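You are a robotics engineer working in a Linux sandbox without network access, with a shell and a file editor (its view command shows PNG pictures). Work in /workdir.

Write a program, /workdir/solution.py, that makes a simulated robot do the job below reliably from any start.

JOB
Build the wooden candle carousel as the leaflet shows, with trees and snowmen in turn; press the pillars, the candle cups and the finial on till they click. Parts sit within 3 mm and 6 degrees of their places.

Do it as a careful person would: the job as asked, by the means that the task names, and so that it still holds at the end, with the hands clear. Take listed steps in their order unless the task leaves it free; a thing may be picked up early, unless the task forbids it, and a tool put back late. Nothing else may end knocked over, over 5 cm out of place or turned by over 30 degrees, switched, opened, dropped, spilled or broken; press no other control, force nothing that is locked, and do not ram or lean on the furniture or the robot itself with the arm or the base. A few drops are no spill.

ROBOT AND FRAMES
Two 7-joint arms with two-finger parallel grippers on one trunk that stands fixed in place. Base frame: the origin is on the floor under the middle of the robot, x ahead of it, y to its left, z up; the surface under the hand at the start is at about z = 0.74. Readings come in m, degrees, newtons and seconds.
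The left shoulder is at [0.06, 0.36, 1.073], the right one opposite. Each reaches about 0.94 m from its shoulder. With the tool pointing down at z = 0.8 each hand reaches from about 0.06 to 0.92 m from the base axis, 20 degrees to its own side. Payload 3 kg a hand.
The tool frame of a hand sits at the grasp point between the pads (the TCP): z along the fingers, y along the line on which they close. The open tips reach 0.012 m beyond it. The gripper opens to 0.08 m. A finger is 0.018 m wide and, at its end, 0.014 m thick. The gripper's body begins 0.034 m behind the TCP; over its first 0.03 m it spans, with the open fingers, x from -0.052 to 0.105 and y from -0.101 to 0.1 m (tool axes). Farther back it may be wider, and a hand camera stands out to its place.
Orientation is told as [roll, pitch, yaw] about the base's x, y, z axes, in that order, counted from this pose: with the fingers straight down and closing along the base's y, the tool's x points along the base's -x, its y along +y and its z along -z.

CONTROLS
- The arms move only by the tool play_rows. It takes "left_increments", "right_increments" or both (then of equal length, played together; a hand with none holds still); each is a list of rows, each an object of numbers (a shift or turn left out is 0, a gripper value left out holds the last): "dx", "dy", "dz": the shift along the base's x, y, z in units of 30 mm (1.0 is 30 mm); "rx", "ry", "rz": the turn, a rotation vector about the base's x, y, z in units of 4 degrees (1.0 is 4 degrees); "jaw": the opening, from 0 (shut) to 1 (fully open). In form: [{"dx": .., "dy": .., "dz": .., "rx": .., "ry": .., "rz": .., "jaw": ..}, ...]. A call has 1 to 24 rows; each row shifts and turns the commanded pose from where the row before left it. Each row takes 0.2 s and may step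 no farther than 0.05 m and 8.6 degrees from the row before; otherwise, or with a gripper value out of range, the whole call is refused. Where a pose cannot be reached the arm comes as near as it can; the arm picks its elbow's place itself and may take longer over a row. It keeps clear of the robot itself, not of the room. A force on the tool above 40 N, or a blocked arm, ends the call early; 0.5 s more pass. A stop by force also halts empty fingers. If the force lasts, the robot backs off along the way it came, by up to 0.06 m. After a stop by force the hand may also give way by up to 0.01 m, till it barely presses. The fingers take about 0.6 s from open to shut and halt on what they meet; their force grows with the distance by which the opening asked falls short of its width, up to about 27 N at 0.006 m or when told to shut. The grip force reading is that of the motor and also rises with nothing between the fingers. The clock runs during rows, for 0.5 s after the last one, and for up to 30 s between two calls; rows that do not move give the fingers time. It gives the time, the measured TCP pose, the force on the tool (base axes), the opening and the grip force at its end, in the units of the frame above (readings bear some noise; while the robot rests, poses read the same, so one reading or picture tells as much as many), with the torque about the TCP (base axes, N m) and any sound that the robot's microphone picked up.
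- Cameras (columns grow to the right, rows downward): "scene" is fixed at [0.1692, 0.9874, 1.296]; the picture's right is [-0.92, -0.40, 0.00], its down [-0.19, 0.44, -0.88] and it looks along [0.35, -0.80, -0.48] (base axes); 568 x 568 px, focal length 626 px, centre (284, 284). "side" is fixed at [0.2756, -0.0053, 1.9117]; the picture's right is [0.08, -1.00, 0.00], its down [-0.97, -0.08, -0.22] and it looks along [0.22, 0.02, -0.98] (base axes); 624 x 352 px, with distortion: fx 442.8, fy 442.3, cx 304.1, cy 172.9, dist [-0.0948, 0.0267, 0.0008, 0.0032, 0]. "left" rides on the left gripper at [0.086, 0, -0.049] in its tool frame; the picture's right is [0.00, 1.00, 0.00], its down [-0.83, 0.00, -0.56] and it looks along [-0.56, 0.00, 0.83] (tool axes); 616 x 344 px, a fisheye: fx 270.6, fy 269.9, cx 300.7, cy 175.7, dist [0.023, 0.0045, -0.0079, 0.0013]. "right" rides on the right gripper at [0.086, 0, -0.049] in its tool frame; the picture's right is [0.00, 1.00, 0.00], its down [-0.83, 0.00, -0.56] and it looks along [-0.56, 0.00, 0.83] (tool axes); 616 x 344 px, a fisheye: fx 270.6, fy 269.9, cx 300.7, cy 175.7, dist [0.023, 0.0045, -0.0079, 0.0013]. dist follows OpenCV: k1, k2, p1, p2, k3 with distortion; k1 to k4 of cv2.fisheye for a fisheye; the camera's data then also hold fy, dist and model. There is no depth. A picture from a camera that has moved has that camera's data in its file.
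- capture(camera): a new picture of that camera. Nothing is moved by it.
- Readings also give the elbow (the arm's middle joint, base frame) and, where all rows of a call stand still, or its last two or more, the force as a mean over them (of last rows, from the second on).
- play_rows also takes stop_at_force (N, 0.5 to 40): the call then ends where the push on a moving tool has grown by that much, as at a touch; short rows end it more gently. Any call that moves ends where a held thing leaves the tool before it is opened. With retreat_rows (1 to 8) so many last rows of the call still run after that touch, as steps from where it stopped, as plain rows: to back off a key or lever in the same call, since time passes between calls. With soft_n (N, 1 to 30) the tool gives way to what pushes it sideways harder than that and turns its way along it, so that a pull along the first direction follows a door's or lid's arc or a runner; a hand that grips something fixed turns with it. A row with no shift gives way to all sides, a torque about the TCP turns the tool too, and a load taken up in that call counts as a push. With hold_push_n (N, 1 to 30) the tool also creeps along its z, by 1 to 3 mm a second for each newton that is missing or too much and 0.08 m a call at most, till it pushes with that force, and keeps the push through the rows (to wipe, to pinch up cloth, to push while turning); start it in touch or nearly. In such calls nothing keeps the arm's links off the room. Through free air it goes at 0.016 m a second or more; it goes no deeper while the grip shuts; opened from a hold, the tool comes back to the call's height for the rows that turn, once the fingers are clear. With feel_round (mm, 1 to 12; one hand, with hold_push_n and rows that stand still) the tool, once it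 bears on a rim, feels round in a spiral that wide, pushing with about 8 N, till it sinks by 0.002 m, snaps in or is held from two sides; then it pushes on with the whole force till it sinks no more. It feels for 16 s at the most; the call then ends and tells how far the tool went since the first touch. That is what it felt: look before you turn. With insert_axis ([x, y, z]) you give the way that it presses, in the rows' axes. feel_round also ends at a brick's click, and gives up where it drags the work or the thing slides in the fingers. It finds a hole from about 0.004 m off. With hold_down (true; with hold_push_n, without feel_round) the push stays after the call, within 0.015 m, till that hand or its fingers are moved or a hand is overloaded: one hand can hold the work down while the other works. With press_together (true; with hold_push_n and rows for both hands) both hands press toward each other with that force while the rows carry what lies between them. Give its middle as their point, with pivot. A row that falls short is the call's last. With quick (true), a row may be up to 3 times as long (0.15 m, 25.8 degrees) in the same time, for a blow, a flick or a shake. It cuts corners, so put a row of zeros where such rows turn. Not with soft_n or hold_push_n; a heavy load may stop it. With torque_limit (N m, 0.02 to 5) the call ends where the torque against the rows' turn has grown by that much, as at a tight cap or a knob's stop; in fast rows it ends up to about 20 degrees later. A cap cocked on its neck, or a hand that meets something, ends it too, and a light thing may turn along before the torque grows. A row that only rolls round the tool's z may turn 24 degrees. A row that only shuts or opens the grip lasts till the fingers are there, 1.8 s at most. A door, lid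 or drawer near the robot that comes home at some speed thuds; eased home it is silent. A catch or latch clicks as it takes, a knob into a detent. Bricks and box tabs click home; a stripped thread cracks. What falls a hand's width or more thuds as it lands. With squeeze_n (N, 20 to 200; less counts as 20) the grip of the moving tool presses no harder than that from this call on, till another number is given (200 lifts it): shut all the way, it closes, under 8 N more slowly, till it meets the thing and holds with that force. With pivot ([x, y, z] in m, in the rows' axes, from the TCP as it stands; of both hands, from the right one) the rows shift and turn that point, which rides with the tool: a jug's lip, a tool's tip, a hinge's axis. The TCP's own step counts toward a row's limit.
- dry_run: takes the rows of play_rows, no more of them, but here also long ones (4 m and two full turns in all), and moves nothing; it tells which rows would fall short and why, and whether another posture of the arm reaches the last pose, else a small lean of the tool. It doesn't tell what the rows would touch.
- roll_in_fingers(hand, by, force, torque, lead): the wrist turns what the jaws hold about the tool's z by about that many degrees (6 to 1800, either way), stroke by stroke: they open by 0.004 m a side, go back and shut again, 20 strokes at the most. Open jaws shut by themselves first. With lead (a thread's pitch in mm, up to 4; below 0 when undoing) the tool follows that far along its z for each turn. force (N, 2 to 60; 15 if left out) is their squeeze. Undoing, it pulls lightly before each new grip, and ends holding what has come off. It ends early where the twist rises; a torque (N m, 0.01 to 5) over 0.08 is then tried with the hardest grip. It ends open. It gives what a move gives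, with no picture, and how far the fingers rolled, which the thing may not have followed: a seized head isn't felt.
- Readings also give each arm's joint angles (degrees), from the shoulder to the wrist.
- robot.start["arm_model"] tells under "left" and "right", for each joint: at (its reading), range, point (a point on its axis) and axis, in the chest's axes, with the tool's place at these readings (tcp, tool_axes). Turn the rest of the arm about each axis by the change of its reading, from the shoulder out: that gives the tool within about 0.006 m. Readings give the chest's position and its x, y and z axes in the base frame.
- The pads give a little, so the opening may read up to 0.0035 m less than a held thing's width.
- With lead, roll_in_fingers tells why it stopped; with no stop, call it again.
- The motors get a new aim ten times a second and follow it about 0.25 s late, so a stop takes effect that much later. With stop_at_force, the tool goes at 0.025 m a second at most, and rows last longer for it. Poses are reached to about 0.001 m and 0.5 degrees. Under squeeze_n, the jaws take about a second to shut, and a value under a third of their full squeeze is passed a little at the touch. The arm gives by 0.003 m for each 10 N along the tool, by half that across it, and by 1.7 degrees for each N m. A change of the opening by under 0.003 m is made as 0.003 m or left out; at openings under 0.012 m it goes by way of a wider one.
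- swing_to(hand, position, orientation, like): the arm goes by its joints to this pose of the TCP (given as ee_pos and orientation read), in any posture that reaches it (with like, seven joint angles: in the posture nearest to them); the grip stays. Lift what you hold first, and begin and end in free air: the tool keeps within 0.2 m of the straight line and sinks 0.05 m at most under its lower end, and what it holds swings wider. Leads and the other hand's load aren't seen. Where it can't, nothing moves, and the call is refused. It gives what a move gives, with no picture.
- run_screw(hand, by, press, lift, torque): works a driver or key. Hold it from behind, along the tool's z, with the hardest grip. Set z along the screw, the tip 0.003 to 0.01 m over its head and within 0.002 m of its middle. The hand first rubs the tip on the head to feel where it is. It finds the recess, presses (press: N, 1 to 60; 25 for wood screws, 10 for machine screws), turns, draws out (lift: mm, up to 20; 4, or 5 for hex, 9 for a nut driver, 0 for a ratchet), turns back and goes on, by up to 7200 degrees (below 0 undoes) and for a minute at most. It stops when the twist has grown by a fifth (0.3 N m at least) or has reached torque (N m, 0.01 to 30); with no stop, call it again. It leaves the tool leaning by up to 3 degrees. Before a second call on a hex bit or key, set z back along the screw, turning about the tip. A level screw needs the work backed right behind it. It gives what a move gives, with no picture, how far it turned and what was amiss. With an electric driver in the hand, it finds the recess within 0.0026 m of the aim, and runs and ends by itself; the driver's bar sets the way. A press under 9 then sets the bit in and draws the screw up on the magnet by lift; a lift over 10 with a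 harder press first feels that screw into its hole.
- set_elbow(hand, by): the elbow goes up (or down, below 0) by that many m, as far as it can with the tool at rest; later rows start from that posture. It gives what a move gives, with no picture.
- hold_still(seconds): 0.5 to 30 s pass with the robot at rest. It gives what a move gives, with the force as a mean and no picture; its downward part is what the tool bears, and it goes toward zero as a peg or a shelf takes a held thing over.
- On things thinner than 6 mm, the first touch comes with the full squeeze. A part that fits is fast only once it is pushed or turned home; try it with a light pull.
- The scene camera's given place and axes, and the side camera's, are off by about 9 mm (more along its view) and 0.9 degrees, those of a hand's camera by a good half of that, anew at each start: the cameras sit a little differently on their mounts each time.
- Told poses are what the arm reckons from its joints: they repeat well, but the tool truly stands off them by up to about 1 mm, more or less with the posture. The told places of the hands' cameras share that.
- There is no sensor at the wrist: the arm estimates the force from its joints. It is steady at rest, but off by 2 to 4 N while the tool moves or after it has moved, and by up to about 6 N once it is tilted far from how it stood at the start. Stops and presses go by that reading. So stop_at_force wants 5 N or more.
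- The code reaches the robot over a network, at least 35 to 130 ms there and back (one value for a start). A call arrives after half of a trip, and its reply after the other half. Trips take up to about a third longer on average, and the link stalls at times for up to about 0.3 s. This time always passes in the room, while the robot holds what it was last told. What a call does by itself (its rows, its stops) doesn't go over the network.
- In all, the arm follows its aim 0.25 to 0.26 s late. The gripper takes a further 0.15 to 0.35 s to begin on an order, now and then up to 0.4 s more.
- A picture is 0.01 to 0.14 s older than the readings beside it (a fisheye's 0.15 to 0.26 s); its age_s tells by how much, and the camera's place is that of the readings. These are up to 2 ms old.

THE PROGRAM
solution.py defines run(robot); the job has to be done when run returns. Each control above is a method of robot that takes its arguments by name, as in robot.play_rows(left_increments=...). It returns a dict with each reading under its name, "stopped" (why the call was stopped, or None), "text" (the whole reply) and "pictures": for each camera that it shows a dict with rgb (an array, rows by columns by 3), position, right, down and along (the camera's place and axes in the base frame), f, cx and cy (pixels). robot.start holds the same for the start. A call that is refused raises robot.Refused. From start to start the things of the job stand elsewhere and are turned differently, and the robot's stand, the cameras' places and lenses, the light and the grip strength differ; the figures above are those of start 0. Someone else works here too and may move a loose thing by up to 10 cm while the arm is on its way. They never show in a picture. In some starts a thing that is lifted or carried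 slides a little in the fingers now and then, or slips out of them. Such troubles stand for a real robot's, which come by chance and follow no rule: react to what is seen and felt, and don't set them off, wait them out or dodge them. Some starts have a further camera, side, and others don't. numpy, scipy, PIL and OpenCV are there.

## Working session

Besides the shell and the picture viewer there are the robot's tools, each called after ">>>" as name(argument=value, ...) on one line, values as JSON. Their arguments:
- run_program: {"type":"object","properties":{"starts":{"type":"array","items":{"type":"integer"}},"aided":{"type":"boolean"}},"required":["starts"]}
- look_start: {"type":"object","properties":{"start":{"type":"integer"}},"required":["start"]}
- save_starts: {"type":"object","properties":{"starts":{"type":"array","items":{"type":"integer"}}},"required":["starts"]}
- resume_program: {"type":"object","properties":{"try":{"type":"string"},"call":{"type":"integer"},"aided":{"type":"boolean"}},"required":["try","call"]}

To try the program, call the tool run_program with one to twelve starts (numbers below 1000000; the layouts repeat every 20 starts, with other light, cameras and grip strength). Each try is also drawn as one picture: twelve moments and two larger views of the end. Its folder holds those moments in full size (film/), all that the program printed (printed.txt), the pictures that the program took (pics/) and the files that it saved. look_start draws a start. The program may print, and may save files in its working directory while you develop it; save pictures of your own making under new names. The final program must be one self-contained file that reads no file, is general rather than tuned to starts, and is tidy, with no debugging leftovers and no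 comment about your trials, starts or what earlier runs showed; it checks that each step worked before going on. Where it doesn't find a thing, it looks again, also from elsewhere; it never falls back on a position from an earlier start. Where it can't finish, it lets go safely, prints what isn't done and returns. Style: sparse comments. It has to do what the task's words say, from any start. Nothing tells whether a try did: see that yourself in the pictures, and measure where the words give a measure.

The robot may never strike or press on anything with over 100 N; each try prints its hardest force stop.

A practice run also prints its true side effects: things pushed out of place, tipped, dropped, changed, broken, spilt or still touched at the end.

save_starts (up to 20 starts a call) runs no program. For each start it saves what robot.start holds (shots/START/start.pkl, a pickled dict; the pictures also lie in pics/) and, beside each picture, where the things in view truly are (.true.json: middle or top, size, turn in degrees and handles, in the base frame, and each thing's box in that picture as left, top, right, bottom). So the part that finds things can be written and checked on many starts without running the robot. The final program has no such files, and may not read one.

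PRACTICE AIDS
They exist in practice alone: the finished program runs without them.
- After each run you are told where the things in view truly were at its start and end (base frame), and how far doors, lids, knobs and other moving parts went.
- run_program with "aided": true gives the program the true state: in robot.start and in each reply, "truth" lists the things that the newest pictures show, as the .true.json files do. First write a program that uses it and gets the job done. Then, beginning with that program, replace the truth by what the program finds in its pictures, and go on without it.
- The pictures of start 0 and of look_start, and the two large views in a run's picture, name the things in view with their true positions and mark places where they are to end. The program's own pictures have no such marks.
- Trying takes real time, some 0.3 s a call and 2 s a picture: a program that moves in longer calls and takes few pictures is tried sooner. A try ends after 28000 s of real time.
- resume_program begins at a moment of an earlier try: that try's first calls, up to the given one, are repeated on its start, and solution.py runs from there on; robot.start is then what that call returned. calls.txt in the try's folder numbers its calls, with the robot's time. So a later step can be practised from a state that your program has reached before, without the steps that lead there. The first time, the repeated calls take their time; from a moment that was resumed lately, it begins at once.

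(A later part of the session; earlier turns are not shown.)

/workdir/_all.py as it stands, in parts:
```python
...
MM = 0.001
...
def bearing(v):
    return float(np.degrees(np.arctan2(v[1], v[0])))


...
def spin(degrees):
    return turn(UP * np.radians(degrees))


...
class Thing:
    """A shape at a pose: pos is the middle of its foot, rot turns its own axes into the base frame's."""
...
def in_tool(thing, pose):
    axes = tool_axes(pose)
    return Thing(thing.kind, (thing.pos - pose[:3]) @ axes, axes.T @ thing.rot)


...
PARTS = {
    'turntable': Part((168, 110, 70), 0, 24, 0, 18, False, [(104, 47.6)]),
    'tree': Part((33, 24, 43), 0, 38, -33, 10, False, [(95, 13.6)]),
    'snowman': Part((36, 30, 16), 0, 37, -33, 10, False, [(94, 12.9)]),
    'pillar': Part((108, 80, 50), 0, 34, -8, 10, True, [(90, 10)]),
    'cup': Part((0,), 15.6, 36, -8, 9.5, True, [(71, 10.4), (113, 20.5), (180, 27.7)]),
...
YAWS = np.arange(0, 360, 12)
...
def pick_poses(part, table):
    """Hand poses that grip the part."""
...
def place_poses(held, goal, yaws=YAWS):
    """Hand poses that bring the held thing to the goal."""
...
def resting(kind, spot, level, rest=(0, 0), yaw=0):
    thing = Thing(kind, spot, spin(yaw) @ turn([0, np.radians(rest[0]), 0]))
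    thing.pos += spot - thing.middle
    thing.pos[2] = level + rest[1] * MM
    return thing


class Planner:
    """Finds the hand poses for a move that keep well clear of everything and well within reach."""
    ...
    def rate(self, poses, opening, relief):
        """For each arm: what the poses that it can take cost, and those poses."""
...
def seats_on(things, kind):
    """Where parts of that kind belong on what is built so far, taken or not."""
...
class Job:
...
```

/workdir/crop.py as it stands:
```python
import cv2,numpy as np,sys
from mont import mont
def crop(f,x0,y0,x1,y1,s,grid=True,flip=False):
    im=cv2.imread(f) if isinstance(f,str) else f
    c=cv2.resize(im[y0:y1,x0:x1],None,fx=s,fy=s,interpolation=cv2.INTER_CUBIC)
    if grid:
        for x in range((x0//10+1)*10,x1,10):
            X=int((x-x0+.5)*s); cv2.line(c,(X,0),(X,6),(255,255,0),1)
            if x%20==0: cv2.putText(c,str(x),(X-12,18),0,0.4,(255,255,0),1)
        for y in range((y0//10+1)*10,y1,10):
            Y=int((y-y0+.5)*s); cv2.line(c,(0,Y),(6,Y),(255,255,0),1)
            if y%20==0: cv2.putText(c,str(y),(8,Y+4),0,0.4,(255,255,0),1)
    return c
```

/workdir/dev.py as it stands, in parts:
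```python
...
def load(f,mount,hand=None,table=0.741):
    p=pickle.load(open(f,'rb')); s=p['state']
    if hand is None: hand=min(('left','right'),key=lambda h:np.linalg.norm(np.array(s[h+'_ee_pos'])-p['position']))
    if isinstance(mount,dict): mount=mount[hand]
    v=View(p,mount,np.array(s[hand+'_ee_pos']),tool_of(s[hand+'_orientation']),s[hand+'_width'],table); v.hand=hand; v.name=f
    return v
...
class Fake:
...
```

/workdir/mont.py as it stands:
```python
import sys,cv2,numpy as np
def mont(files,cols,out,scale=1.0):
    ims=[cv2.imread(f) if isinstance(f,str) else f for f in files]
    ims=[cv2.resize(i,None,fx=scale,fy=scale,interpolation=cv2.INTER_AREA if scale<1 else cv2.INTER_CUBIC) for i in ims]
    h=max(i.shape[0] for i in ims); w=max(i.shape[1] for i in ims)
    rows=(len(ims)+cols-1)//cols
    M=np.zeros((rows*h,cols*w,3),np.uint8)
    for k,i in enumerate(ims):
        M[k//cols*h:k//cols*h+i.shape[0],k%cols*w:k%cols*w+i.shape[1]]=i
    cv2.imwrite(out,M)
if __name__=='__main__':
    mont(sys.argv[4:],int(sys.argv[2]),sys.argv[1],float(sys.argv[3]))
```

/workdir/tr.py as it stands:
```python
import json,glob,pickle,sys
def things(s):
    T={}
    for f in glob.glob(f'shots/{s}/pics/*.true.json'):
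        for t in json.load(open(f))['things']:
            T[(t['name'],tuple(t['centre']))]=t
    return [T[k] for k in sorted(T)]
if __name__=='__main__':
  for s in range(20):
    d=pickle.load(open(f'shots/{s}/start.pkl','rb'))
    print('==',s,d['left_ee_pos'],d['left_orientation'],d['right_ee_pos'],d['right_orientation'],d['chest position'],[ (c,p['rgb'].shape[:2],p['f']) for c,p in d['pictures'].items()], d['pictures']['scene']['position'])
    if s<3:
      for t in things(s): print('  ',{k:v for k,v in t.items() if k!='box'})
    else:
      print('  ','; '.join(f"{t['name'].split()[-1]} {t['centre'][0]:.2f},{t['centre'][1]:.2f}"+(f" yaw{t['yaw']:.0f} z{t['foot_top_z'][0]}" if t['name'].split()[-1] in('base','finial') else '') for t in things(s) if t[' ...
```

```bash
cd /workdir; python3 - <<'E'
from dev import *
for s in range(20):
    T=truth(s); d=pickle.load(open(f'shots/{s}/start.pkl','rb'))
    g=lambda n:[t for t in T if n in t['name']]
    b=g('base')[0]; l=g('leaflet'); r=g('rack') or g('tray')
    print(s,'base %.3f %.3f y%.0f'%(*b['centre'][:2],b['yaw']),'leaf',l and ('%.3f %.3f y%.0f'%(*l[0]['centre'][:2],l[0]['yaw'])),'chest',np.round(d['chest position'],3), 'xr %.2f-%.2f'%(min(t['centre'][0] for t in T),max(t['centre'][0] for t in T if 'leaf' not in t['name'])),'yr %.2f..%.2f'%(min(t['centre'][1] for t in T),max(t['centre'][1] for t in T)))
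print(sorted({t['name'] for t in T}))
E
```

```text
0 base 0.538 0.014 y-95 leaf [] chest [0.    0.    1.073] xr 0.33-0.69 yr -0.36..0.48
1 base 0.622 0.134 y-95 leaf [] chest [0.    0.    1.073] xr 0.43-0.87 yr -0.35..0.56
2 base 0.603 0.183 y4 leaf [] chest [-0.    -0.     1.073] xr 0.41-0.76 yr -0.19..0.58
3 base 0.612 0.144 y83 leaf [] chest [0.    0.    1.073] xr 0.37-0.78 yr -0.35..0.56
4 base 0.602 0.120 y-79 leaf [] chest [-0.     0.     1.073] xr 0.37-0.78 yr -0.34..0.51
5 base 0.462 0.222 y-79 leaf [] chest [-0.    -0.     1.073] xr 0.33-0.70 yr -0.20..0.62
6 base 0.423 0.133 y80 leaf [] chest [0.    0.    1.073] xr 0.41-0.74 yr -0.32..0.53
7 base 0.605 0.172 y93 leaf [] chest [-0.    -0.     1.073] xr 0.42-0.78 yr -0.17..0.56
8 base 0.692 0.177 y-113 leaf [] chest [ 0.    -0.     1.073] xr 0.47-0.83 yr -0.19..0.64
9 base 0.528 0.055 y174 leaf [] chest [0.    0.    1.073] xr 0.47-0.88 yr -0.41..0.53
10 base 0.676 0.097 y-88 leaf [] chest [-0.     0.     1.073] xr 0.47-0.82 yr -0.45..0.51
11 base 0.506 0.046 y-91 leaf [] chest [0.    0.    1.073] xr 0.33-0.70 yr -0.31..0.48
12 base 0.517 0.226 y93 leaf [] chest [0.    0.    1.073] xr 0.43-0.86 yr -0.28..0.59
13 base 0.498 0.106 y-32 leaf [] chest [-0.     0.     1.073] xr 0.49-0.75 yr -0.42..0.49
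14 base 0.555 0.205 y-88 leaf [] chest [ 0.    -0.     1.073] xr 0.38-0.74 yr -0.28..0.59
15 base 0.612 0.022 y-78 leaf [] chest [0.    0.    1.073] xr 0.43-0.85 yr -0.38..0.45
16 base 0.684 0.087 y-94 leaf [] chest [-0.     0.     1.073] xr 0.48-0.84 yr -0.34..0.48
17 base 0.564 0.130 y-95 leaf [] chest [-0.    -0.     1.073] xr 0.38-0.73 yr -0.36..0.57
18 base 0.620 0.090 y-90 leaf [] chest [0.    0.    1.073] xr 0.41-0.76 yr -0.31..0.46
19 base 0.524 0.110 y-62 leaf [] chest [0.    0.    1.073] xr 0.32-0.74 yr -0.27..0.48
['candle cup', 'carousel base', 'carousel fan', 'carousel pillar', 'carousel top frame', 'carousel turntable', 'red candle', 'wooden fir tree', 'wooden snowman']
```

```bash
cd /workdir; ls runs/009_start114*/ ; for r in runs/009*; do echo $r; grep -h "track" $r/log.txt | awk '{print $4,$5,$6,$7,$9}' | sed -n '1p;$p'; done; grep -n "stopped\|40 N" runs/009_start114*/log.txt | grep -v "force on the tool changed" | cut -c1-250 | head
```

```text
calls.txt
film
film.png
log.txt
pics
printed.txt
solution.py
views
runs/009_start110
<base 676.4 96.7 742.3 1.6
<base 677.4 96.2 742.7 2.0
runs/009_start111
<base 506.5 46.6 741.7 -0.5
<base 505.0 49.0 740.6 -0.8
runs/009_start112
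<base 516.0 225.5 741.7 2.9
<base 515.3 224.2 739.9 2.3
runs/009_start113
<base 497.8 106.0 741.5 57.9
<base 499.1 103.9 740.6 48.2
runs/009_start114
<base 555.5 205.7 742.1 2.4
<base 556.2 205.8 742.8 2.1
runs/009_start115
<base 611.9 22.5 741.7 12.2
<base 606.2 22.6 740.2 8.3
3204:4384.4   play r 23  [555.2 239.3 936.8|-0.4 -35.8 104.5] F [0.40 -1.40 4.80] w31.3 q [14 51 43 86 0 35 -65] stopped in row 21 (right hand): the force on the tool passed its limit  
3205:4384.4 TROUBLE the right arm stopped: stopped in row 21 (right hand): the force on the tool passed its limit at 40 N (the readings are from after the stop); the commanded pose is now the measured one
```

```bash
cd /workdir; cat > t20.py <<'E'
from dev import *
os.environ['NOTE']='off'
job=Job(Fake(0)); T=job.table
def world(x,y,yaw,kind,leaf=0.165):
    b=Thing('base',(x,y,T),spin(yaw)); b.seated=True; th=[b]
    for k in ('turntable','pillar','cup','candle','frame','fan','finial'):
        if k==kind: break
        for s in seats_on(th,k): s.seated=True; th.append(s)
    th.append(Thing('leaflet',(x+leaf,y,T)))
    return th
HELD={}
def helds(kind):
    if kind not in HELD:
        part=resting(kind,np.array([.5,0,0.]),T); P=pick_poses(part,T); P=P[P[:,5]==0]; HELD[kind]=[in_tool(part,p) for p in P]
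    return HELD[kind]
def cost(th,seat,yaws=YAWS):
    pl=Planner(job.arms,th,T); P=np.vstack([place_poses(h,seat,yaws) for h in helds(seat.kind)])
    o=pl.rate(P,PARTS[seat.kind].opening*MM,pl.relief); return min([c.min() for c,_ in o.values()]+[99])
if __name__=='__main__':
  for kind in sys.argv[1].split(','):
    for x in map(float,sys.argv[2].split(',')):
        for y in map(float,sys.argv[3].split(',')):
            res={}
            for yaw in range(0,90,15):
                th=world(x,y,yaw,kind,float(os.environ.get('LEAF',.165)))
                for s in seats_on(th,kind): res[round(bearing(s.pos-th[0].pos))%360]=cost(th,s)
            print(kind,x,y,' '.join('%2.0f'%res[k] for k in sorted(res)),flush=True)
E
time python3 t20.py cup,pillar,candle 0.42,0.66,0.70,0.73 0,0.1,0.2
```

```text
cup 0.42 0.0  0  0  0  0  0  0  0  0  0  0  0  0  1  0  0  0  0  0  0  0  0  0  0  0
cup 0.42 0.1  0  0  0  0  0  0  0  0  0  0  0  0  0  0  0  0  0  0  0  0  0  0  0  0
cup 0.42 0.2  0  0  0  0  0  0  0  1  1  0  0  0  0  0  1  0  0  0  0  0  0  0  0  0
cup 0.66 0.0 99  4  2  0  0  0  0  0  0  0  0  0  0  0  0  0  0  0  0  0  0  0  2  4
cup 0.66 0.1 99  5  0  0  0  0  0  0  0  0  0  0  0  0  0  0  0  0  0  0  0  2  2  3
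cup 0.66 0.2  4  2  0  0  0  0  0  0  0  1  1  0  0  0  0  0  0  0  0  0  0  2  2  2
cup 0.7 0.0 99 99  6  2  0  0  0  0  0  0  0  0  0  0  0  0  0  0  0  0  0  2 99 99
cup 0.7 0.1 99 99  2  0  0  0  0  0  0  1  0  0  0  0  0  0  0  0  0  0  1 12 99 99
cup 0.7 0.2  5  7  1  0  0  0  0  0  0  0  1  0  0  0  0  0  0  0  0  1  3  5  3  3
cup 0.73 0.0 99 99 99  5  1  0  0  0  0  0  0  0  0  0  0  0  0  0  0  0  1  5 99 99
cup 0.73 0.1 99 99  6  2  0  0  0  0  0  0  0  0  0  0  0  0  0  0  0  0  3 99 99 99
cup 0.73 0.2 99 99  3  1  0  0  0  0  0  0  1  1  0  0  0  0  0  0  0  3 14 99  6 99
pillar 0.42 0.0  0  0  0  0  0  0  0  0  0  0  0  0  0  0  0  0  0  0  0  0  0  0  0  0
pillar 0.42 0.1  0  0  0  0  0  0  0  0  0  0  0  0  0  0  0  0  0  0  0  0  0  0  0  0
pillar 0.42 0.2  0  0  0  0  0  0  0  0  0  0  0  0  0  0  0  0  0  0  0  0  0  0  0  0
pillar 0.66 0.0  0  0  0  0  0  0  0  0  0  0  0  0  0  0  0  0  0  0  0  0  0  0  0  0
pillar 0.66 0.1  0  0  0  0  0  0  0  0  0  0  0  0  0  0  0  0  0  0  0  0  0  0  0  0
pillar 0.66 0.2  0  0  0  0  0  0  0  0  0  0  0  0  0  0  0  0  0  0  0  0  0  0  0  0
pillar 0.7 0.0  1  0  0  0  0  0  0  0  0  0  0  0  0  0  0  0  0  0  0  0  0  0  0  0
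pillar 0.7 0.1  0  0  0  0  0  0  0  0  0  0  0  0  0  0  0  0  0  0  0  0  0  0  0  0
pillar 0.7 0.2  0  0  0  0  0  0  0  0  0  0  0  0  0  0  0  0  0  0  0  0  0  0  0  0
pillar 0.73 0.0  4  1  0  0  0  0  0  0  0  0  0  0  0  0  0  0  0  0  0  0  0  0  0  1
pillar 0.73 0.1  1  0  0  0  0  0  0  0  0  0  0  0  0  0  0  0  0  0  0  0  0  0  1  1
pillar 0.73 0.2  0  0  0  0  0  0  0  0  0  0  0  0  0  0  0  0  0  0  0  0  0  0  0  0
candle 0.42 0.0  0  0  0  0  0  0  0  0  0  0  0  0  0  0  0  0  0  0  0  0  0  0  0  0
candle 0.42 0.1  0  0  0  0  0  0  0  0  0  0  0  0  0  0  0  0  0  0  0  0  0  0  0  0
candle 0.42 0.2  0  0  0  0  0  0  0  1  0  0  0  0  0  0  0  0  0  0  0  0  0  0  0  0
candle 0.66 0.0  3  2  1  0  0  0  0  0  0  0  0  0  0  0  0  0  0  0  0  0  0  0  1  2
candle 0.66 0.1  1  0  0  0  0  0  0  0  0  0  0  0  0  0  0  0  0  0  0  0  0  1  2  1
candle 0.66 0.2  0  0  0  0  0  0  0  0  0  0  1  0  0  0  0  0  0  0  0  0  0  2  2  1
candle 0.7 0.0 12 99  6  2  0  0  0  0  0  0  0  0  0  0  0  0  0  0  0  0  0  2  6 99
candle 0.7 0.1  3  2  2  0  0  0  0  0  0  0  0  0  0  0  0  0  0  0  0  0  1  5  5  3
candle 0.7 0.2  1  1  0  0  0  0  0  0  0  0  1  0  0  0  0  0  0  0  0  0  3  5  3  2
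candle 0.73 0.0 99 99 99  5  1  0  0  0  0  0  0  0  0  0  0  0  0  0  0  0  1  5 99 99
candle 0.73 0.1 11  5  5  2  0  0  0  0  0  0  0  0  0  0  0  0  0  0  0  0  3 99 99 99
candle 0.73 0.2  3  2  3  1  0  0  0  0  0  0  1  1  0  0  0  0  0  0  0  2  7 12  6  3
real	1m30.216s
user	1m24.269s
sys	0m5.929s
```

```bash
cd /workdir; grep -v "  play\|dry" runs/009_start114*/log.txt | sed -n 1,200p | grep -v picture | cut -c1-260 | sed -n 1,45p; grep -n "picture\|examined\| move " runs/009_start114*/log.txt | awk '{ if ($2=="picture") printf "%s ",$3; else printf "\n%s %s %s %s %s %s %s | ",$1,$2,$4,$5,$6,$7,$8}' | head -30
```

```text
27.1 place_camera right 0.83 <base 559.9 203.8 741.8 tip0.0 2.1> [1.14 3.38 -1.15 6.86 0.04 -6.22]
52.8 place_camera left 0.92 <base 555.2 205.7 743.2 tip0.0 2.3> [1.65 -2.97 1.47 0.32 -3.03 9.36]
52.8 found base [0.66 <base 555.3 205.6 743.0 tip0.0 2.3>]
52.8 found leaflet [0.68 <leaflet 786.4 177.6 741.5 tip0.0 2.1>]
52.8 found rack [0.46 <rack 604.9 -103.9 741.2 tip0.0 -1.9>]
52.8 found turntable [0.68 <turntable 696.9 401.9 742.5 tip0.0 25.4>]
52.8 found fan [0.74 <fan 465.5 517.5 742.2 tip0.0 42.8>]
52.8 found frame [0.84 <frame 690.4 588.4 742.6 tip0.0 44.2>]
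52.8 found pillar [0.61 <pillar 637.7 -75.7 748.1 tip0.0 0.0> 0.60 <pillar 640.0 -15.5 748.9 tip0.0 0.0> 0.59 <pillar 635.0 -135.6 748.1 tip0.0 0.0> 0.58 <pillar 631.5 -194.5 749.4 tip0.0 0.0>]
52.8 found cup [0.61 <cup 497.0 -166.7 767.8 tip167.8 59.5> 0.54 <cup 382.8 -64.3 768.5 tip167.2 34.9> 0.51 <cup 423.0 -170.2 741.1 tip0.0 0.0> 0.49 <cup 383.4 1.2 768.6 tip172.3 47.6>]
52.8 found candle [0.66 <candle 568.0 -191.9 748.3 tip0.0 0.0> 0.65 <candle 575.7 -14.0 748.6 tip0.0 0.0> 0.64 <candle 571.1 -132.9 748.5 tip0.0 0.0> 0.63 <candle 572.3 -73.2 748.3 tip0.0 0.0>]
52.8 found tree [0.60 <tree 740.7 -17.0 740.7 tip0.0 0.0> 0.48 <tree 480.4 21.1 741.1 tip0.0 0.0>]
52.8 found snowman [0.61 <snowman 734.6 112.1 740.7 tip0.0 0.0> 0.52 <snowman 784.1 369.3 762.0 tip105.7 -85.9>]
52.8 found finial [0.69 <finial 419.3 166.8 750.6 tip83.5 -145.5>]
119.4 calibrate right 10 0.88 <base 556.1 205.3 742.4 tip0.0 2.4 S> [2.31 0.54 -3.10 9.31 -0.49 -2.90]
162.4 calibrate left 10 0.92 <base 555.5 205.4 742.3 tip0.0 2.4 S> [0.79 -3.40 2.19 0.66 -4.32 9.96]
190.6 examined 4 <cup 497.0 -166.7 767.8 tip167.8 59.5> [0.88 <cup 496.7 -162.5 741.6 tip0.4 -42.1> 0.59 <cup 494.6 -163.2 769.3 tip171.4 15.6> 0.56 <cup 496.4 -160.7 769.5 tip172.1 -73.5>]
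217.3 examined 4 <cup 382.8 -64.3 768.5 tip167.2 34.9> [0.79 <cup 384.0 -61.9 741.9 tip0.0 0.0> 0.59 <cup 384.3 -59.5 771.0 tip171.7 -97.0> 0.56 <cup 388.2 -58.8 766.4 tip156.0 -147.3>]
253.8 examined 4 <cup 383.4 1.2 768.6 tip172.3 47.6> [0.67 <cup 382.1 2.4 771.9 tip175.4 127.7> 0.58 <cup 383.9 5.5 769.9 tip167.2 -136.8> 0.57 <cup 382.2 6.1 769.2 tip168.7 -102.4>]
278.6 examined 4 <tree 480.4 21.1 741.1 tip0.0 0.0> [0.74 <tree 480.2 22.2 741.9 tip0.0 0.0> 0.74 <tree 480.2 22.2 742.0 tip0.0 0.0> 0.74 <tree 480.3 22.2 742.0 tip0.1 152.7>]
303.2 examined 4 <snowman 784.1 369.3 762.0 tip105.7 -85.9> [0.16 <snowman 818.3 320.9 841.0 tip107.3 91.5> 0.15 <snowman 839.8 364.8 874.4 tip153.8 155.5> 0.14 <snowman 782.2 343.3 805.4 tip67.5 38.7>]
348.0 examined 4 <finial 419.3 166.8 750.6 tip83.5 -145.5> [0.99 <finial 419.6 166.4 750.4 tip83.7 -146.7> 0.95 <finial 419.5 166.4 749.7 tip81.7 -146.7> 0.64 <finial 422.0 162.0 751.0 tip85.3 -159.2>]
381.6 examined 5 None [0.26 <snowman 440.3 42.0 905.2 tip90.3 133.1> 0.24 <snowman 449.8 83.5 910.0 tip96.9 -154.1> 0.20 <snowman 394.8 59.0 880.9 tip59.3 89.4>]
414.1 examined 5 None [0.14 <snowman 756.7 -25.8 883.3 tip91.4 -122.8> 0.14 <snowman 547.2 -269.9 871.8 tip56.4 35.5> 0.13 <snowman 467.6 -268.7 883.5 tip79.4 9.6>]
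414.1 TROUBLE not found: snowman
468.9 found base [1.00 <base 555.6 205.4 742.4 tip0.0 2.5>]
468.9 found leaflet [1.05 <leaflet 785.1 178.6 742.8 tip0.0 2.3>]
468.9 found rack [0.61 <rack 602.6 -102.5 741.3 tip0.0 -1.7>]
468.9 found turntable [1.00 <turntable 696.9 401.5 742.3 tip0.0 25.2>]
468.9 found fan [1.02 <fan 465.3 517.1 741.9 tip0.0 42.9>]
468.9 found frame [1.02 <frame 690.0 588.2 742.5 tip0.0 44.2>]
468.9 found pillar [0.95 <pillar 637.3 -13.6 749.3 tip0.0 0.0> 0.91 <pillar 631.9 -193.6 749.1 tip0.0 0.0> 0.88 <pillar 633.9 -133.7 748.5 tip0.0 0.0> 0.87 <pillar 635.5 -73.6 748.8 tip0.0 0.0>]
468.9 found cup [0.88 <cup 496.9 -162.9 741.2 tip0.4 -42.1> 0.86 <cup 382.2 2.7 770.4 tip177.8 124.9> 0.86 <cup 383.6 -62.0 741.8 tip0.0 0.0> 0.80 <cup 420.2 -169.6 741.1 tip0.0 0.0>]
468.9 found candle [1.12 <candle 573.2 -11.6 748.0 tip0.0 0.0> 1.12 <candle 568.0 -191.7 747.8 tip0.0 0.0> 1.09 <candle 571.5 -71.7 747.8 tip0.0 0.0> 1.09 <candle 569.7 -131.7 747.9 tip0.0 0.0>]
468.9 found tree [0.89 <tree 740.1 -15.0 741.4 tip0.0 0.0> 0.88 <tree 480.8 21.8 741.5 tip0.0 0.0>]
468.9 found snowman [0.90 <snowman 733.0 113.5 741.8 tip0.0 0.0> 0.71 <snowman 662.0 -283.8 742.1 tip0.0 0.0>]
468.9 found finial [1.12 <finial 419.7 166.6 750.4 tip83.4 -146.0>]
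468.9 state 1 real 364
468.9 move cost 0.0 left <turntable 696.9 401.5 742.3 tip0.0 25.2> pick [696.9 401.5 910.3|0.0 0.0 36.0] -> <turntable 555.6 205.4 766.7 tip0.0 47.5> place [555.6 205.4 934.7|0.0 0.0 36.0]
479.4 at pick 0.83 <turntable 696.9 401.5 742.3 tip0.0 25.2> <turntable 697.1 401.7 741.0 tip0.0 26.2>
486.6 held turntable 0.88 [-0.28 -0.27 0.13]
490.2 held turntable 0.90 [0.28 0.15 0.12]
490.2 track 0.91 <base 555.5 205.7 742.1 tip0.0 2.4 S>
492.9 aimed <turntable 555.5 205.7 766.4 tip0.0 47.5> [0.60 0.57 24.07]
492.9 held turntable 0.91 [-0.08 -0.17 0.00]
1 2 3 4 5 6 7 8 9 10 11 12 13 14 15 16 17 18 19 20 21 22 23 24 
103:190.6 examined <cup 497.0 -166.7 767.8 tip167.8 | 25 26 27 28 
115:217.3 examined <cup 382.8 -64.3 768.5 tip167.2 | 29 30 31 32 
131:253.8 examined <cup 383.4 1.2 768.6 tip172.3 | 33 34 35 36 
141:278.6 examined <tree 480.4 21.1 741.1 tip0.0 | 37 38 39 40 
153:303.2 examined <snowman 784.1 369.3 762.0 tip105.7 | 41 42 43 44 
174:348.0 examined <finial 419.3 166.8 750.6 tip83.5 | 45 46 47 48 49 
196:381.6 examined None [0.26 <snowman 440.3 42.0 | 50 51 52 53 54 
215:414.1 examined None [0.14 <snowman 756.7 -25.8 | 55 56 57 58 59 60 61 62 63 64 
265:468.9 move 0.0 left <turntable 696.9 401.5 | 65 66 67 68 69 
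298:509.9 move 0.4 right <snowman 662.0 -283.8 | 70 71 72 73 74 75 76 77 78 79 80 81 
369:588.5 move 1.3 left <tree 480.9 21.8 | 82 83 84 85 86 
409:640.0 move 1.7 left <snowman 732.8 113.4 | 87 88 
432:675.9 move 3.4 left <snowman 660.4 400.3 | 89 90 91 92 93 94 95 96 97 98 99 100 101 102 103 104 
513:790.6 examined <snowman 541.9 264.7 777.8 tip95.6 | 
518:790.6 move 4.4 left <snowman 542.2 264.9 | 105 106 107 108 
547:833.1 move 2.1 left <snowman 638.4 377.4 | 109 110 111 112 113 
586:877.7 move 3.4 left <tree 739.9 -14.8 | 114 115 116 117 118 119 120 121 122 123 124 125 126 127 128 129 
677:1009.5 examined <tree 660.2 402.3 742.3 tip0.0 | 130 131 
693:1030.8 move 0.5 left <tree 659.9 401.9 | 132 133 134 135 136 137 138 139 140 141 142 143 144 145 
764:1128.0 move 4.1 left <snowman 704.7 3.0 | 146 147 148 149 150 151 152 153 154 155 156 157 158 159 160 161 
836:1246.9 examined <snowman 586.8 246.0 785.2 tip103.8 | 
840:1250.5 move 4.7 left <snowman 586.9 245.4 | 162 163 
861:1275.6 move 3.8 left <snowman 630.7 399.6 | 164 165 
878:1303.5 move 2.4 left <snowman 501.6 61.5 | 166 167 168 169 170 
917:1339.9 move 0.0 right <pillar 637.2 -13.5 | 171 172 173 174 175 
954:1376.4 move 0.0 right <pillar 631.9 -193.5 | 176 177 178 179 180 
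994:1419.9 move 0.0 left <pillar 633.8 -133.4 | 181 182 183 184 185 
1033:1466.1 move 0.0 right <pillar 635.6 -73.4 | 186 187 188 189 190 
1073:1514.8 move 0.7 left <cup 496.8 -162.7 | 191 192 193 194 195 196 197 198 199 200 201 
```

```bash
cd /workdir; python3 lg.py 009_start114 | cut -c1-200 | sed -n 9,48p; cat sv.py
```

```text
   ex 5 None [0.26 <440 42 905 tip90 133> 0.24 <449 83 910 tip96 -154> 0.20 <394 59 880 tip59 89>]
   ex 5 None [0.14 <756 -25 883 tip91 -122> 0.14 <547 -269 871 tip56 35> 0.13 <467 -268 883 tip79 9>] !! not found: snowman
468 l turntable c0.0 p0/0: #65 P-0.2 C0.8 [0.4 0.2 -1.0] 0.3
509 r snowman c0.4 p-36/-36: #70 !thud !! DROP snowman r185 h104 !! dropped
588 l tree c1.3 p-33/-33: #82 P0.5 C0.9 [0.4 0.2 0.8] 0.5
640 l snowman c1.7 p-24/-24: #87 SLID0.9 [-1.5 0.0 0.4] [0.5 -0.3 -0.0]
675 l snowman c3.4 p-30/-30: #89 !thud !! DROP snowman r32 h113 !! dropped
   ex 4 <541 264 777 tip95 41> [0.72 <542 264 777 tip96 41> 0.71 <542 264 777 tip96 41> 0.17 <550 274 756 tip49 38>]
790 l snowman c4.4 p0/0: GRIP31 #105 at0.51 SLID0.8 [-0.1 0.2 -0.0] [-1.4 -0.6 0.1]
833 l snowman c2.1 p40/-54: #109 at0.60 SLID0.8 [2.2 0.3 0.7] [-0.1 -2.7 -0.0] P-0.1 C0.9 [-0.0 0.4 0.3] 0.1
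877 l tree c3.4 p-8/-8: #114 h.26 !! the tree is not in the fingers as it should be
   ex 4 <660 402 742 tip0 0> [0.75 <659 401 742 tip0 0> 0.75 <659 401 742 tip0 0> 0.75 <660 401 742 tip0 -130>]
1030 l tree c0.5 p-36/-36: #132 !thud !! DROP tree r32 h93 !! dropped
1128 l snowman c4.1 p-33/-33: #146 !thud !! DROP snowman r33 h143 !! dropped
   ex 4 <586 246 785 tip103 -13> [0.75 <586 245 784 tip103 -12> 0.75 <586 245 784 tip103 -12> 0.17 <611 216 757 tip98 47>]
1250 l snowman c4.7 p28/0: GRIP31 #162 SLID0.8 [-0.6 0.8 -0.2] [-1.2 -0.6 0.1]
1275 l snowman c3.8 p32/32: #164
1303 l snowman c2.4 p40/-54: #166 h.50 SLID0.8 [0.9 0.4 1.8] [0.0 0.6 0.3] SLID0.8 [-0.1 -0.2 -0.1] [0.0 -0.6 -0.0] P-0.4 C0.8 [0.1 -0.2 0.1] 0.7
1339 r pillar c0.0 p-8/-8: #171 h.68 P1.4 !snap14 C0.8 [0.4 0.1 1.4] 0.3
1376 r pillar c0.0 p-8/-8: #176 at0.59 P1.5 !snap12 C0.8 [-0.4 -0.3 1.2] 0.1
1419 l pillar c0.0 p-8/-8: #181 h.64 P1.0 !snap18 C0.8 [-0.4 1.1 0.2] 0.0
1466 r pillar c0.0 p-8/-8: #186 P1.6 !snap15 C0.7 [-0.3 1.0 1.0] 0.1
1514 l cup c0.7 p-16/-16: #191 !! the cup was missed
1599 l cup c0.4 p-16/-16: #202 SLID0.9 [2.5 -0.2 -0.7] [-0.1 5.7 0.0] SLID0.8 [-0.8 -0.1 0.1] [-0.2 -1.4 -0.0] h.69 SLID0.8 [-2.0 -0.0 0.8] [0.1 -2.5 -0.0] P1.8 !snap18 C0.9 [-0.2 0.0 0.4] 0.0
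1639 l cup c1.0 p-16/-16: #207 SLID0.9 [-1.0 -0.0 0.0] [-0.0 -2.9 0.0] P1.4 !snap16 C0.9 [-0.0 0.0 0.5] 0.1
1684 r cup c1.2 p-16/-16: #212 h.69 SLID0.8 [1.2 -0.1 0.2] [-0.3 3.6 0.2] P1.6 !snap26 C0.9 [0.0 0.1 0.5] 0.3
1722 r cup c16.5 p-36/27: #217 at0.62 h.53 SLID0.7 [2.1 0.3 0.6] [-0.4 -2.0 0.0]
1760 r cup c8.7 p-36/77: #219 at0.64 h.55 SLID0.9 [0.0 0.0 2.3] [0.0 -1.9 -0.0] P3.2 C0.8 [-0.4 -0.1 1.0] 3.6 !! the right arm finds no way turn-5.61 t.33 !! the carousel is not where it was t.30 !! t
2051 l candle c0.3 p-8/-8: #257 P11.7 P-0.0 C0.9 [0.3 -0.3 1.1] 0.1
2097 r candle c0.3 p-8/-8: #262 P0.3 C0.9 [0.2 -0.1 0.5] 0.2
2128 r candle c0.4 p-8/-8: #267 P12.1 P12.0 P12.1 P12.1 P12.0 P12.1 P12.0 P12.2 P12.0 P11.9 P12.2 P11.9 P12.0 !! the candle does not go on turn-5.16
   ex 4 <697 78 741 tip0 0> [1.00 <696 79 741 tip0 -76> 1.00 <696 79 741 tip0 0> 0.99 <696 79 741 tip0 0>]
2317 r candle c0.4 p-16/-16: #285 P12.7 P13.0 P12.8 P12.9 P12.7 P12.8 P12.9 P13.0 P13.0 P12.9 P13.1 P12.7 P12.9 !! the candle does not go on turn-6.22
   ex 4 <698 79 740 tip0 0> [1.01 <697 79 741 tip0 69> 1.01 <697 79 741 tip0 0> 1.01 <697 79 741 tip0 0>]
2503 r candle c0.5 p-16/-16: #303 P12.2 P12.3 P12.3 P12.3 P12.3 P12.5 P12.4 P12.4 P12.3 P12.4 P12.5 P12.3 P12.4 !! the candle does not go on turn4.37
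   ex 4 <698 80 741 tip0 0> [0.97 <697 80 742 tip0 0> 0.97 <697 80 741 tip0 0> 0.95 <697 80 742 tip0 85>]
2681 r candle c0.4 p-16/-16: #321 P12.9 P12.8 P12.7 P12.8 P12.8 P13.1 P12.9 P12.9 P13.1 P12.8 P12.9 P12.8 P12.8 !! the candle does not go on turn-5.36
   ex 4 <698 78 741 tip0 0> [0.99 <697 79 742 tip0 44> 0.98 <697 79 742 tip0 0> 0.97 <697 79 741 tip0 0>]
2860 l candle c0.7 p28/0: GRIP22 #339
2890 l candle c1.3 p-16/-16: #341 t.44 t.37 P13.1 P13.0 P13.1 P11.4 P13.2 P13.1 P13.1 P0.9 t.64 C0.9 [-0.5 0.1 0.8] 0.1
"""sv.py run n n n ... : montage of logged views with the believed things drawn"""
from dev import *
run=sys.argv[1]; ims=[]; box=eval(os.environ.get('BOX','(150,30,460,344)')); sc=float(os.environ.get('S',1.3))
for n in sys.argv[2:]:
    raw=n.endswith('r'); v=lv(run,int(n.rstrip('r')))
    th=([v.held] if v.held else [])+v.things
    im=crop(v.rgb[...,::-1].copy(),*box,sc,grid=False) if raw or not th else draw(v,th,sc,box=box)
    cv2.putText(im,n,(5,15),0,.5,(0,0,255),2); ims.append(im)
mont(ims,int(os.environ.get('C',4)),'v/a.jpg')
```

```bash
cd /workdir; python3 sv.py 009_start114 114 115 115r 217 218r 220r 223r 224r; awk '$1>875 && $1<915' runs/009_start114*/log.txt | cut -c1-200 | head -20
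```

```text
877.7   play l 23  [420.3 659.7 1099.5|0.0 -0.1 -0.1] F [0.10 -0.70 -1.60] w37.4 q [-45 -15 5 131 1 64 -41]   
877.7 dry right ok
877.7 dry left ok
877.7 move cost 3.4 left <tree 739.9 -14.8 741.9 tip0.0 0.0> pick [739.9 -14.8 774.9|0.0 -8.0 -24.0] -> <tree 660.0 400.0 742.4 tip0.0 0.0> place [660.0 400.0 775.4|0.0 -8.0 -72.0]
884.1   play l 24  [739.3 -14.3 951.1|0.0 -7.8 -23.8] F [-0.70 0.60 -0.50] w37.4 q [10 48 29 71 -26 59 17]   
885.9   play l 6  [739.6 -13.6 834.7|0.0 -7.9 -23.7] F [-0.30 0.00 -2.30] w37.4 q [11 58 27 72 -30 49 20]   
886.9   play l 0 elbow [739.7 -13.5 834.6|-0.1 -7.8 -23.7] F [-0.50 -0.30 -2.20] w37.4 q [14 56 21 72 -24 48 17]   [left hand out of reach, approached as far as the arm can]
886.9 picture 114
886.9 at pick 0.66 <tree 739.9 -14.8 741.9 tip0.0 0.0> <tree 739.7 -15.3 742.2 tip0.0 0.0>
889.0   play l 7  [739.8 -15.8 787.2|0.0 -7.8 -24.2] F [0.10 1.70 -1.00] w37.4 q [16 62 20 70 -25 45 17]   
891.0   play l 7 {'stop_at_force': 8} [739.9 -15.2 775.7|0.0 -7.9 -24.2] F [-1.10 -0.20 -1.10] w37.4 q [16 63 19 69 -25 44 16]   
892.1   play l 1  [739.9 -15.3 775.7|0.4 -8.1 -24.3] F [-0.90 0.60 -0.60] w20.3 q [16 63 19 69 -25 44 17]   
893.9   play l 6  [739.8 -15.4 795.2|0.4 -8.1 -24.3] F [0.50 -0.30 -1.10] w20.3 q [16 60 19 70 -25 45 17]   
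893.9 picture 115
893.9 held tree 0.26 [0.18 0.72 0.33]
893.9 TROUBLE the tree is not in the fingers as it should be
896.2   play l 7  [739.4 -15.5 815.1|0.4 -8.1 -24.3] F [-0.40 -0.10 -2.30] w20.3 q [15 58 20 72 -24 46 17]   
897.5   play l 0 elbow [739.8 -15.6 815.5|0.3 -8.0 -24.3] F [0.60 0.30 -2.00] w20.3 q [21 57 12 72 -15 45 12]   [left hand out of reach, approached as far as the arm can]
902.3   play l 21  [659.3 400.3 800.5|-0.1 -8.2 -71.8] F [0.40 0.10 0.30] w20.3 q [-32 37 27 116 -15 30 -69]   
903.4   play l 0 elbow [659.4 400.3 800.6|-0.1 -8.2 -71.9] F [-0.50 0.00 -1.20] w20.3 q [-26 35 21 116 -7 29 -74]   [left hand out of reach, approached as far as the arm can]
```

View /workdir/v/a.jpg

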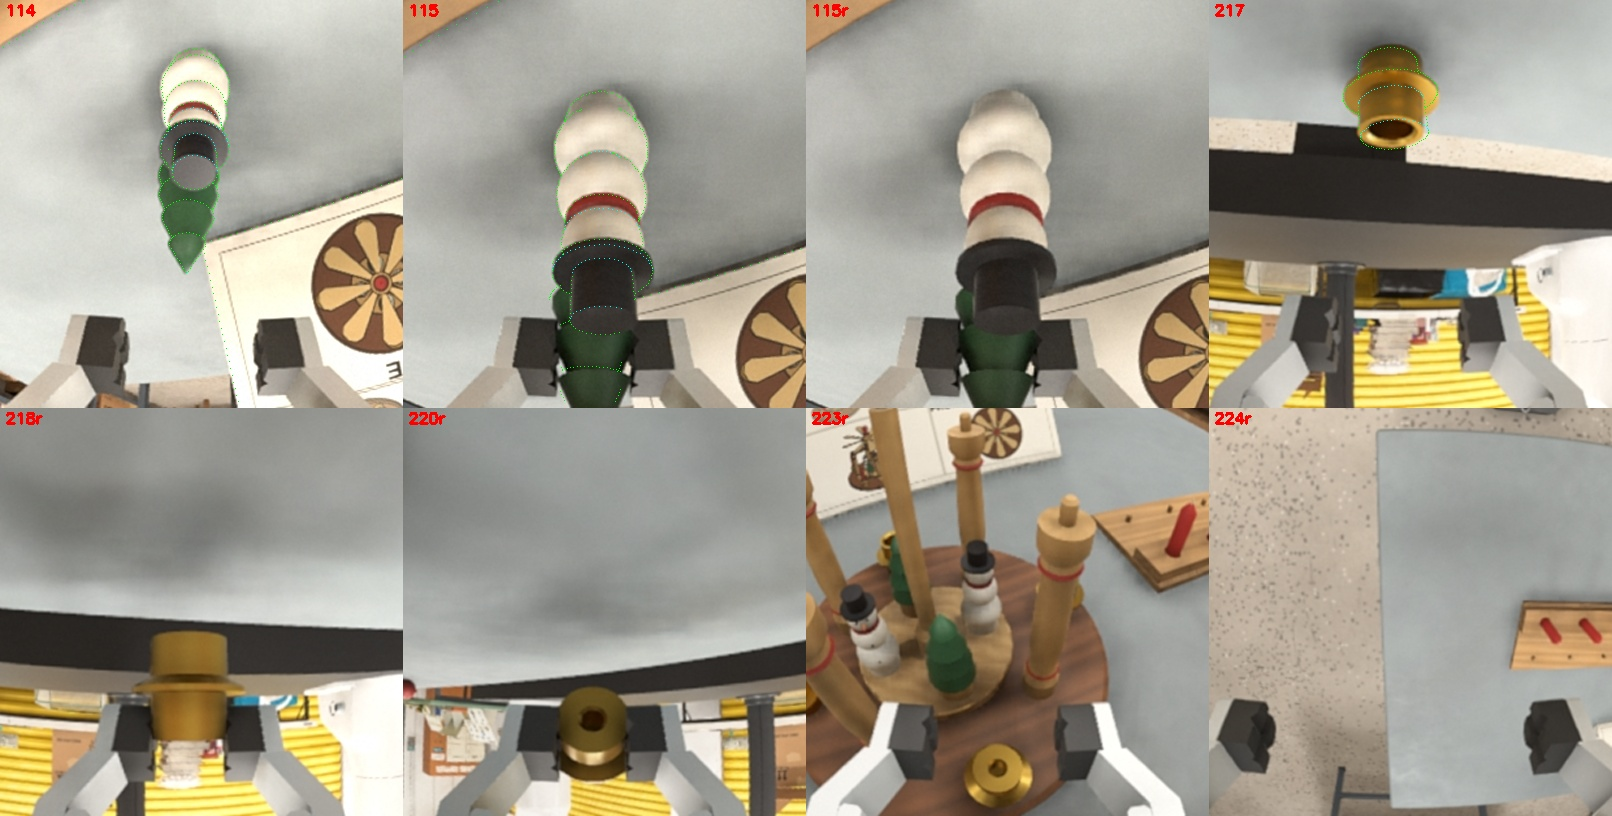

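```bash
cd /workdir; BOX='(60,0,560,344)' S=1.5 C=2 python3 sv.py 009_start112 140 141; awk '$1>1050 && $1<1100' runs/009_start112*/log.txt | grep -v "  play" | cut -c1-200 | head -24
```

```text
1050.9 picture 136
1054.3 picture 137
1054.3 found base [0.38 <base 515.2 224.7 742.0 tip0.0 84.8>]
1054.3 turn 7.46 [0.75 0.72 0.75 0.72 0.72] <turntable 515.4 224.5 767.1 tip0.0 84.3 S>
1054.3 found leaflet [1.08 <leaflet 777.2 201.0 741.4 tip0.0 0.7>]
1054.3 found rack [0.68 <rack 616.5 -30.5 741.2 tip0.0 7.9>]
1054.3 found turntable [1.13 <turntable 515.4 224.5 767.1 tip0.0 84.3 S>]
1054.3 found fan [1.09 <fan 523.2 590.8 740.5 tip0.0 41.8>]
1054.3 found frame [0.99 <frame 859.1 538.4 740.1 tip0.0 44.2>]
1054.3 found pillar [1.90 <pillar 557.4 173.9 763.3 tip0.0 0.0 S> 1.84 <pillar 464.5 182.4 763.3 tip0.0 0.0 S> 1.79 <pillar 472.9 275.4 763.3 tip0.0 0.0 S> 1.63 <pillar 565.9 266.9 763.3 tip0.0 0.0 S>
1054.3 found cup [1.81 <cup 602.8 216.7 763.3 tip0.0 0.0 S> 1.78 <cup 507.2 137.0 763.3 tip0.0 0.0 S> 1.75 <cup 523.2 312.3 763.3 tip0.0 0.0 S> 1.74 <cup 427.6 232.6 763.3 tip0.0 0.0 S>]
1054.3 found candle [1.13 <candle 572.7 54.4 747.4 tip0.0 0.0> 1.12 <candle 580.9 -5.0 747.1 tip0.0 0.0> 1.12 <candle 589.1 -64.3 747.7 tip0.0 0.0> 0.97 <candle 499.7 -76.8 740.9 tip0.0 0.0>]
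1054.3 found tree [1.05 <tree 512.2 192.6 775.1 tip0.0 0.0 S> 1.00 <tree 518.5 256.3 775.1 tip0.0 0.0 S>]
1054.3 found snowman [0.95 <snowman 483.5 227.7 775.1 tip0.0 0.0 S> 0.92 <snowman 547.2 221.3 775.1 tip0.0 0.0 S>]
1054.3 found finial [1.12 <finial 600.9 396.0 749.3 tip83.6 45.8>]
1054.3 state 16 real 854
1054.3 dry left ok
1054.3 move cost 0.3 left <candle 499.7 -76.8 740.9 tip0.0 0.0> pick [499.7 -76.8 788.9|0.0 -8.0 -180.0] -> <candle 602.8 216.7 778.3 tip0.0 0.0> place [602.8 216.7 826.3|0.0 -8.0 -180.0]
1079.0 picture 138
1079.0 at pick 0.99 <candle 499.7 -76.8 740.9 tip0.0 0.0> <candle 499.2 -77.0 740.6 tip0.0 0.0>
1086.1 picture 139
1086.1 held candle 0.99 [0.62 0.81 0.44]
1090.9 picture 140
1090.9 held candle 0.92 [-0.10 -0.04 0.06]
```

View /workdir/v/a.jpg

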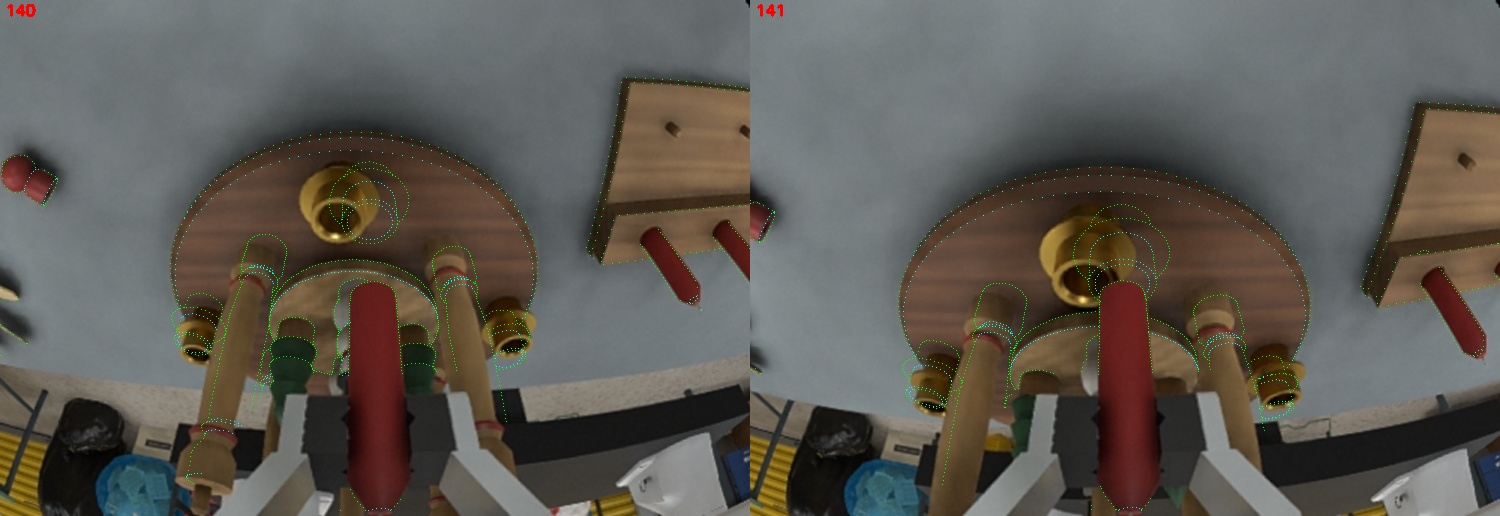

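```bash
cd /workdir; for r in runs/008* runs/009*; do echo -n "$(basename $r) track: "; grep -h " track " $r/log.txt | awk '{print $3}' | sort -n | awk '{a[NR]=$1} END{printf "%s %s %s %s %s med %s", a[1],a[2],a[3],a[4],a[5],a[int(NR/2)]}'; echo -n " | held: "; grep -h " held " $r/log.txt | grep -v TROUBLE| grep -v play | awk '{print $4}' | sort -n | awk '{a[NR]=$1} END{printf "%s %s %s %s med %s", a[1],a[2],a[3],a[4],a[int(NR/2)]}'; echo -n " | pick: "; grep -h " at pick " $r/log.txt | awk '{print $4}' | sort -n | awk '{a[NR]=$1} END{printf "%s %s %s %s med %s\n", a[1],a[2],a[3],a[4],a[int(NR/2)]}'; done; grep -h "found base" runs/009_start113*/log.txt runs/009_start115*/log.txt | cut -c1-80 | tr '\n' ';'; grep -n "track" runs/009_start113*/log.txt | awk '{printf "%s %s %s; ", $1,$3,$9}' | cut -d: -f2- | sed 's/[0-9]*://g' | cut -c1-1200
```

```text
008_start100 track: 0.45 0.46 0.49 0.52 0.53 med 0.81 | held: 0.42 0.48 0.74 0.81 med 0.86 | pick: 0.01 0.10 0.11 0.11 med 0.38
008_start101 track: 0.64 0.66 0.67 0.68 0.69 med 0.81 | held: 0.63 0.67 0.71 0.72 med 0.86 | pick: 0.66 0.67 0.69 0.70 med 0.85
008_start102 track: 0.72 0.73 0.75 0.76 0.77 med 0.88 | held: 0.61 0.67 0.69 0.69 med 0.89 | pick: 0.67 0.70 0.75 0.77 med 0.86
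008_start103 track: 0.69 0.71 0.72 0.73 0.76 med 0.84 | held: 0.64 0.66 0.69 0.70 med 0.85 | pick: 0.58 0.64 0.68 0.71 med 0.84
008_start104 track: 0.71 0.73 0.73 0.74 0.75 med 0.87 | held: 0.08 0.55 0.74 0.75 med 0.87 | pick: 0.63 0.64 0.71 0.76 med 0.86
008_start105 track: 0.64 0.69 0.69 0.70 0.74 med 0.84 | held: 0.62 0.67 0.67 0.70 med 0.82 | pick: 0.58 0.63 0.67 0.73 med 0.87
009_start110 track: 0.59 0.63 0.64 0.68 0.68 med 0.84 | held: 0.57 0.71 0.72 0.75 med 0.87 | pick: 0.00 0.24 0.30 0.72 med 0.86
009_start111 track: 0.67 0.69 0.71 0.77 0.79 med 0.86 | held: 0.21 0.58 0.65 0.69 med 0.88 | pick: 0.37 0.70 0.72 0.76 med 0.88
009_start112 track: 0.36 0.36 0.43 0.52 0.68 med 0.86 | held: 0.36 0.71 0.71 0.73 med 0.88 | pick: 0.69 0.69 0.71 0.72 med 0.86
009_start113 track: 0.40 0.55 0.60 0.61 0.61 med 0.77 | held: 0.14 0.21 0.30 0.58 med 0.80 | pick: 0.60 0.63 0.66 0.67 med 0.85
009_start114 track: 0.30 0.33 0.37 0.41 0.44 med 0.79 | held: 0.26 0.50 0.53 0.55 med 0.92 | pick: 0.51 0.59 0.60 0.62 med 0.82
009_start115 track: 0.70 0.71 0.74 0.77 0.79 med 0.85 | held: 0.09 0.17 0.60 0.63 med 0.87 | pick: 0.69 0.73 0.75 0.76 med 0.89
58.7 found base [0.82 <base 497.9 105.6 740.7 tip0.0 57.9>];498.7 found base [0.82 <base 497.8 105.5 740.8 tip0.0 57.9>];652.3 found base [0.75 <base 497.4 104.6 740.8 tip0.0 57.6>];785.6 found base [0.71 <base 497.5 103.5 740.8 tip0.0 57.0>];1238.4 found base [0.34 <base 498.5 104.0 740.4 tip0.0 60.7>];1585.6 found base [0.24 <base 498.4 104.0 740.3 tip0.0 61.6>];1631.7 found base [0.25 <base 498.4 104.0 740.3 tip0.0 63.5>];1678.8 found base [0.25 <base 498.3 104.0 740.4 tip0.0 51.8>];64.3 found base [0.85 <base 611.1 22.6 741.3 tip0.0 12.0>];285.4 found base [0.86 <base 611.3 22.0 741.5 tip0.0 12.0>];422.0 found base [0.84 <base 611.2 22.1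 741.5 tip0.0 12.0>];675.2 found base [0.72 <base 610.2 21.2 741.6 tip0.0 11.0>];836.4 found base [0.67 <base 609.9 21.4 741.4 tip0.0 10.8>];951.6 found base [0.67 <base 605.1 21.4 741.5 tip0.0 8.5>];1070.2 found base [0.66 <base 605.4 21.3 741.6 tip0.0 8.4>];1178.3 found base [0.68 <base 605.1 21.2 741.3 tip0.0 8.3>];1288.4 found base [0.66 <base 603.9 21.7 741.5 tip0.0 8.5>];1601.9 found base [0.39 <base 606.2 21.8 741.3 tip0.0 8.0>];1756.2 found base [0.35 <base 606.0 22.0 741.2 tip0.0 8.3>];193.9 0.89 57.9; 197.2 0.86 58.0; 206.1 0.92 57.9; 240.2 0.83 57.7; 243.4 0.85 57.8; 251.4 0.92 57.7; 284.0 0.73 57.6; 287.3 0.73 57.9; 295.6 0.78 57.5; 308.2 0.79 58.1; 317.8 0.79 58.0; 341.5 0.80 57.9; 344.8 0.85 57.8; 353.1 0.85 57.8; 362.3 0.77 58.0; 375.0 0.72 58.2; 398.4 0.76 58.0; 401.8 0.77 57.9; 409.8 0.78 58.0; 568.9 0.83 57.6; 572.0 0.87 57.6; 584.5 0.82 57.2; 690.1 0.83 57.4; 693.2 0.84 57.3; 705.8 0.82 56.9; 860.2 0.87 57.0; 863.2 0.84 57.2; 874.7 0.84 57.1; 913.6 0.86 56.9; 916.7 0.83 57.0; 927.7 0.83 57.0; 968.0 0.72 56.9; 971.4 0.73 57.0; 983.8 0.68 57.6; 1001.2 0.61 57.4; 1004.0 0.55 57.4; 1014.9 0.63 57.4; 1048.2 0.66 57.2; 1051.2 0.60 57.1; 1067.1 0.65 56.8; 1090.9 0.77 56.7; 1094.0 0.80 56.7; 1105.9 0.80 57.0; 1125.1 0.80 56.9; 1128.3 0.83 56.9; 1136.9 0.80 56.9; 1312.2 0.40 59.7; 1315.2 0.63 57.0; 1323.4 0.64 57.0; 1346.8 0.67 56.8; 1349.8 0.68 56.9; 1361.3 0.66 56.9; 1392.0 0.67 56.9; 1394.9 0.61 56.9; 1403.3 0.66 56.9; 1436.0 0.72 57.0; 1439.4 0.71 57.0; 1458.2 0.66 56.9; 1484.5 0.70 57.1; 1489.0 0.66 57.0; 1503.4 0.62 57.0; 1774.7 0.82 48.3; 1777.6 0.84 48.3; 1788.8 0.71 48.2; 
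```

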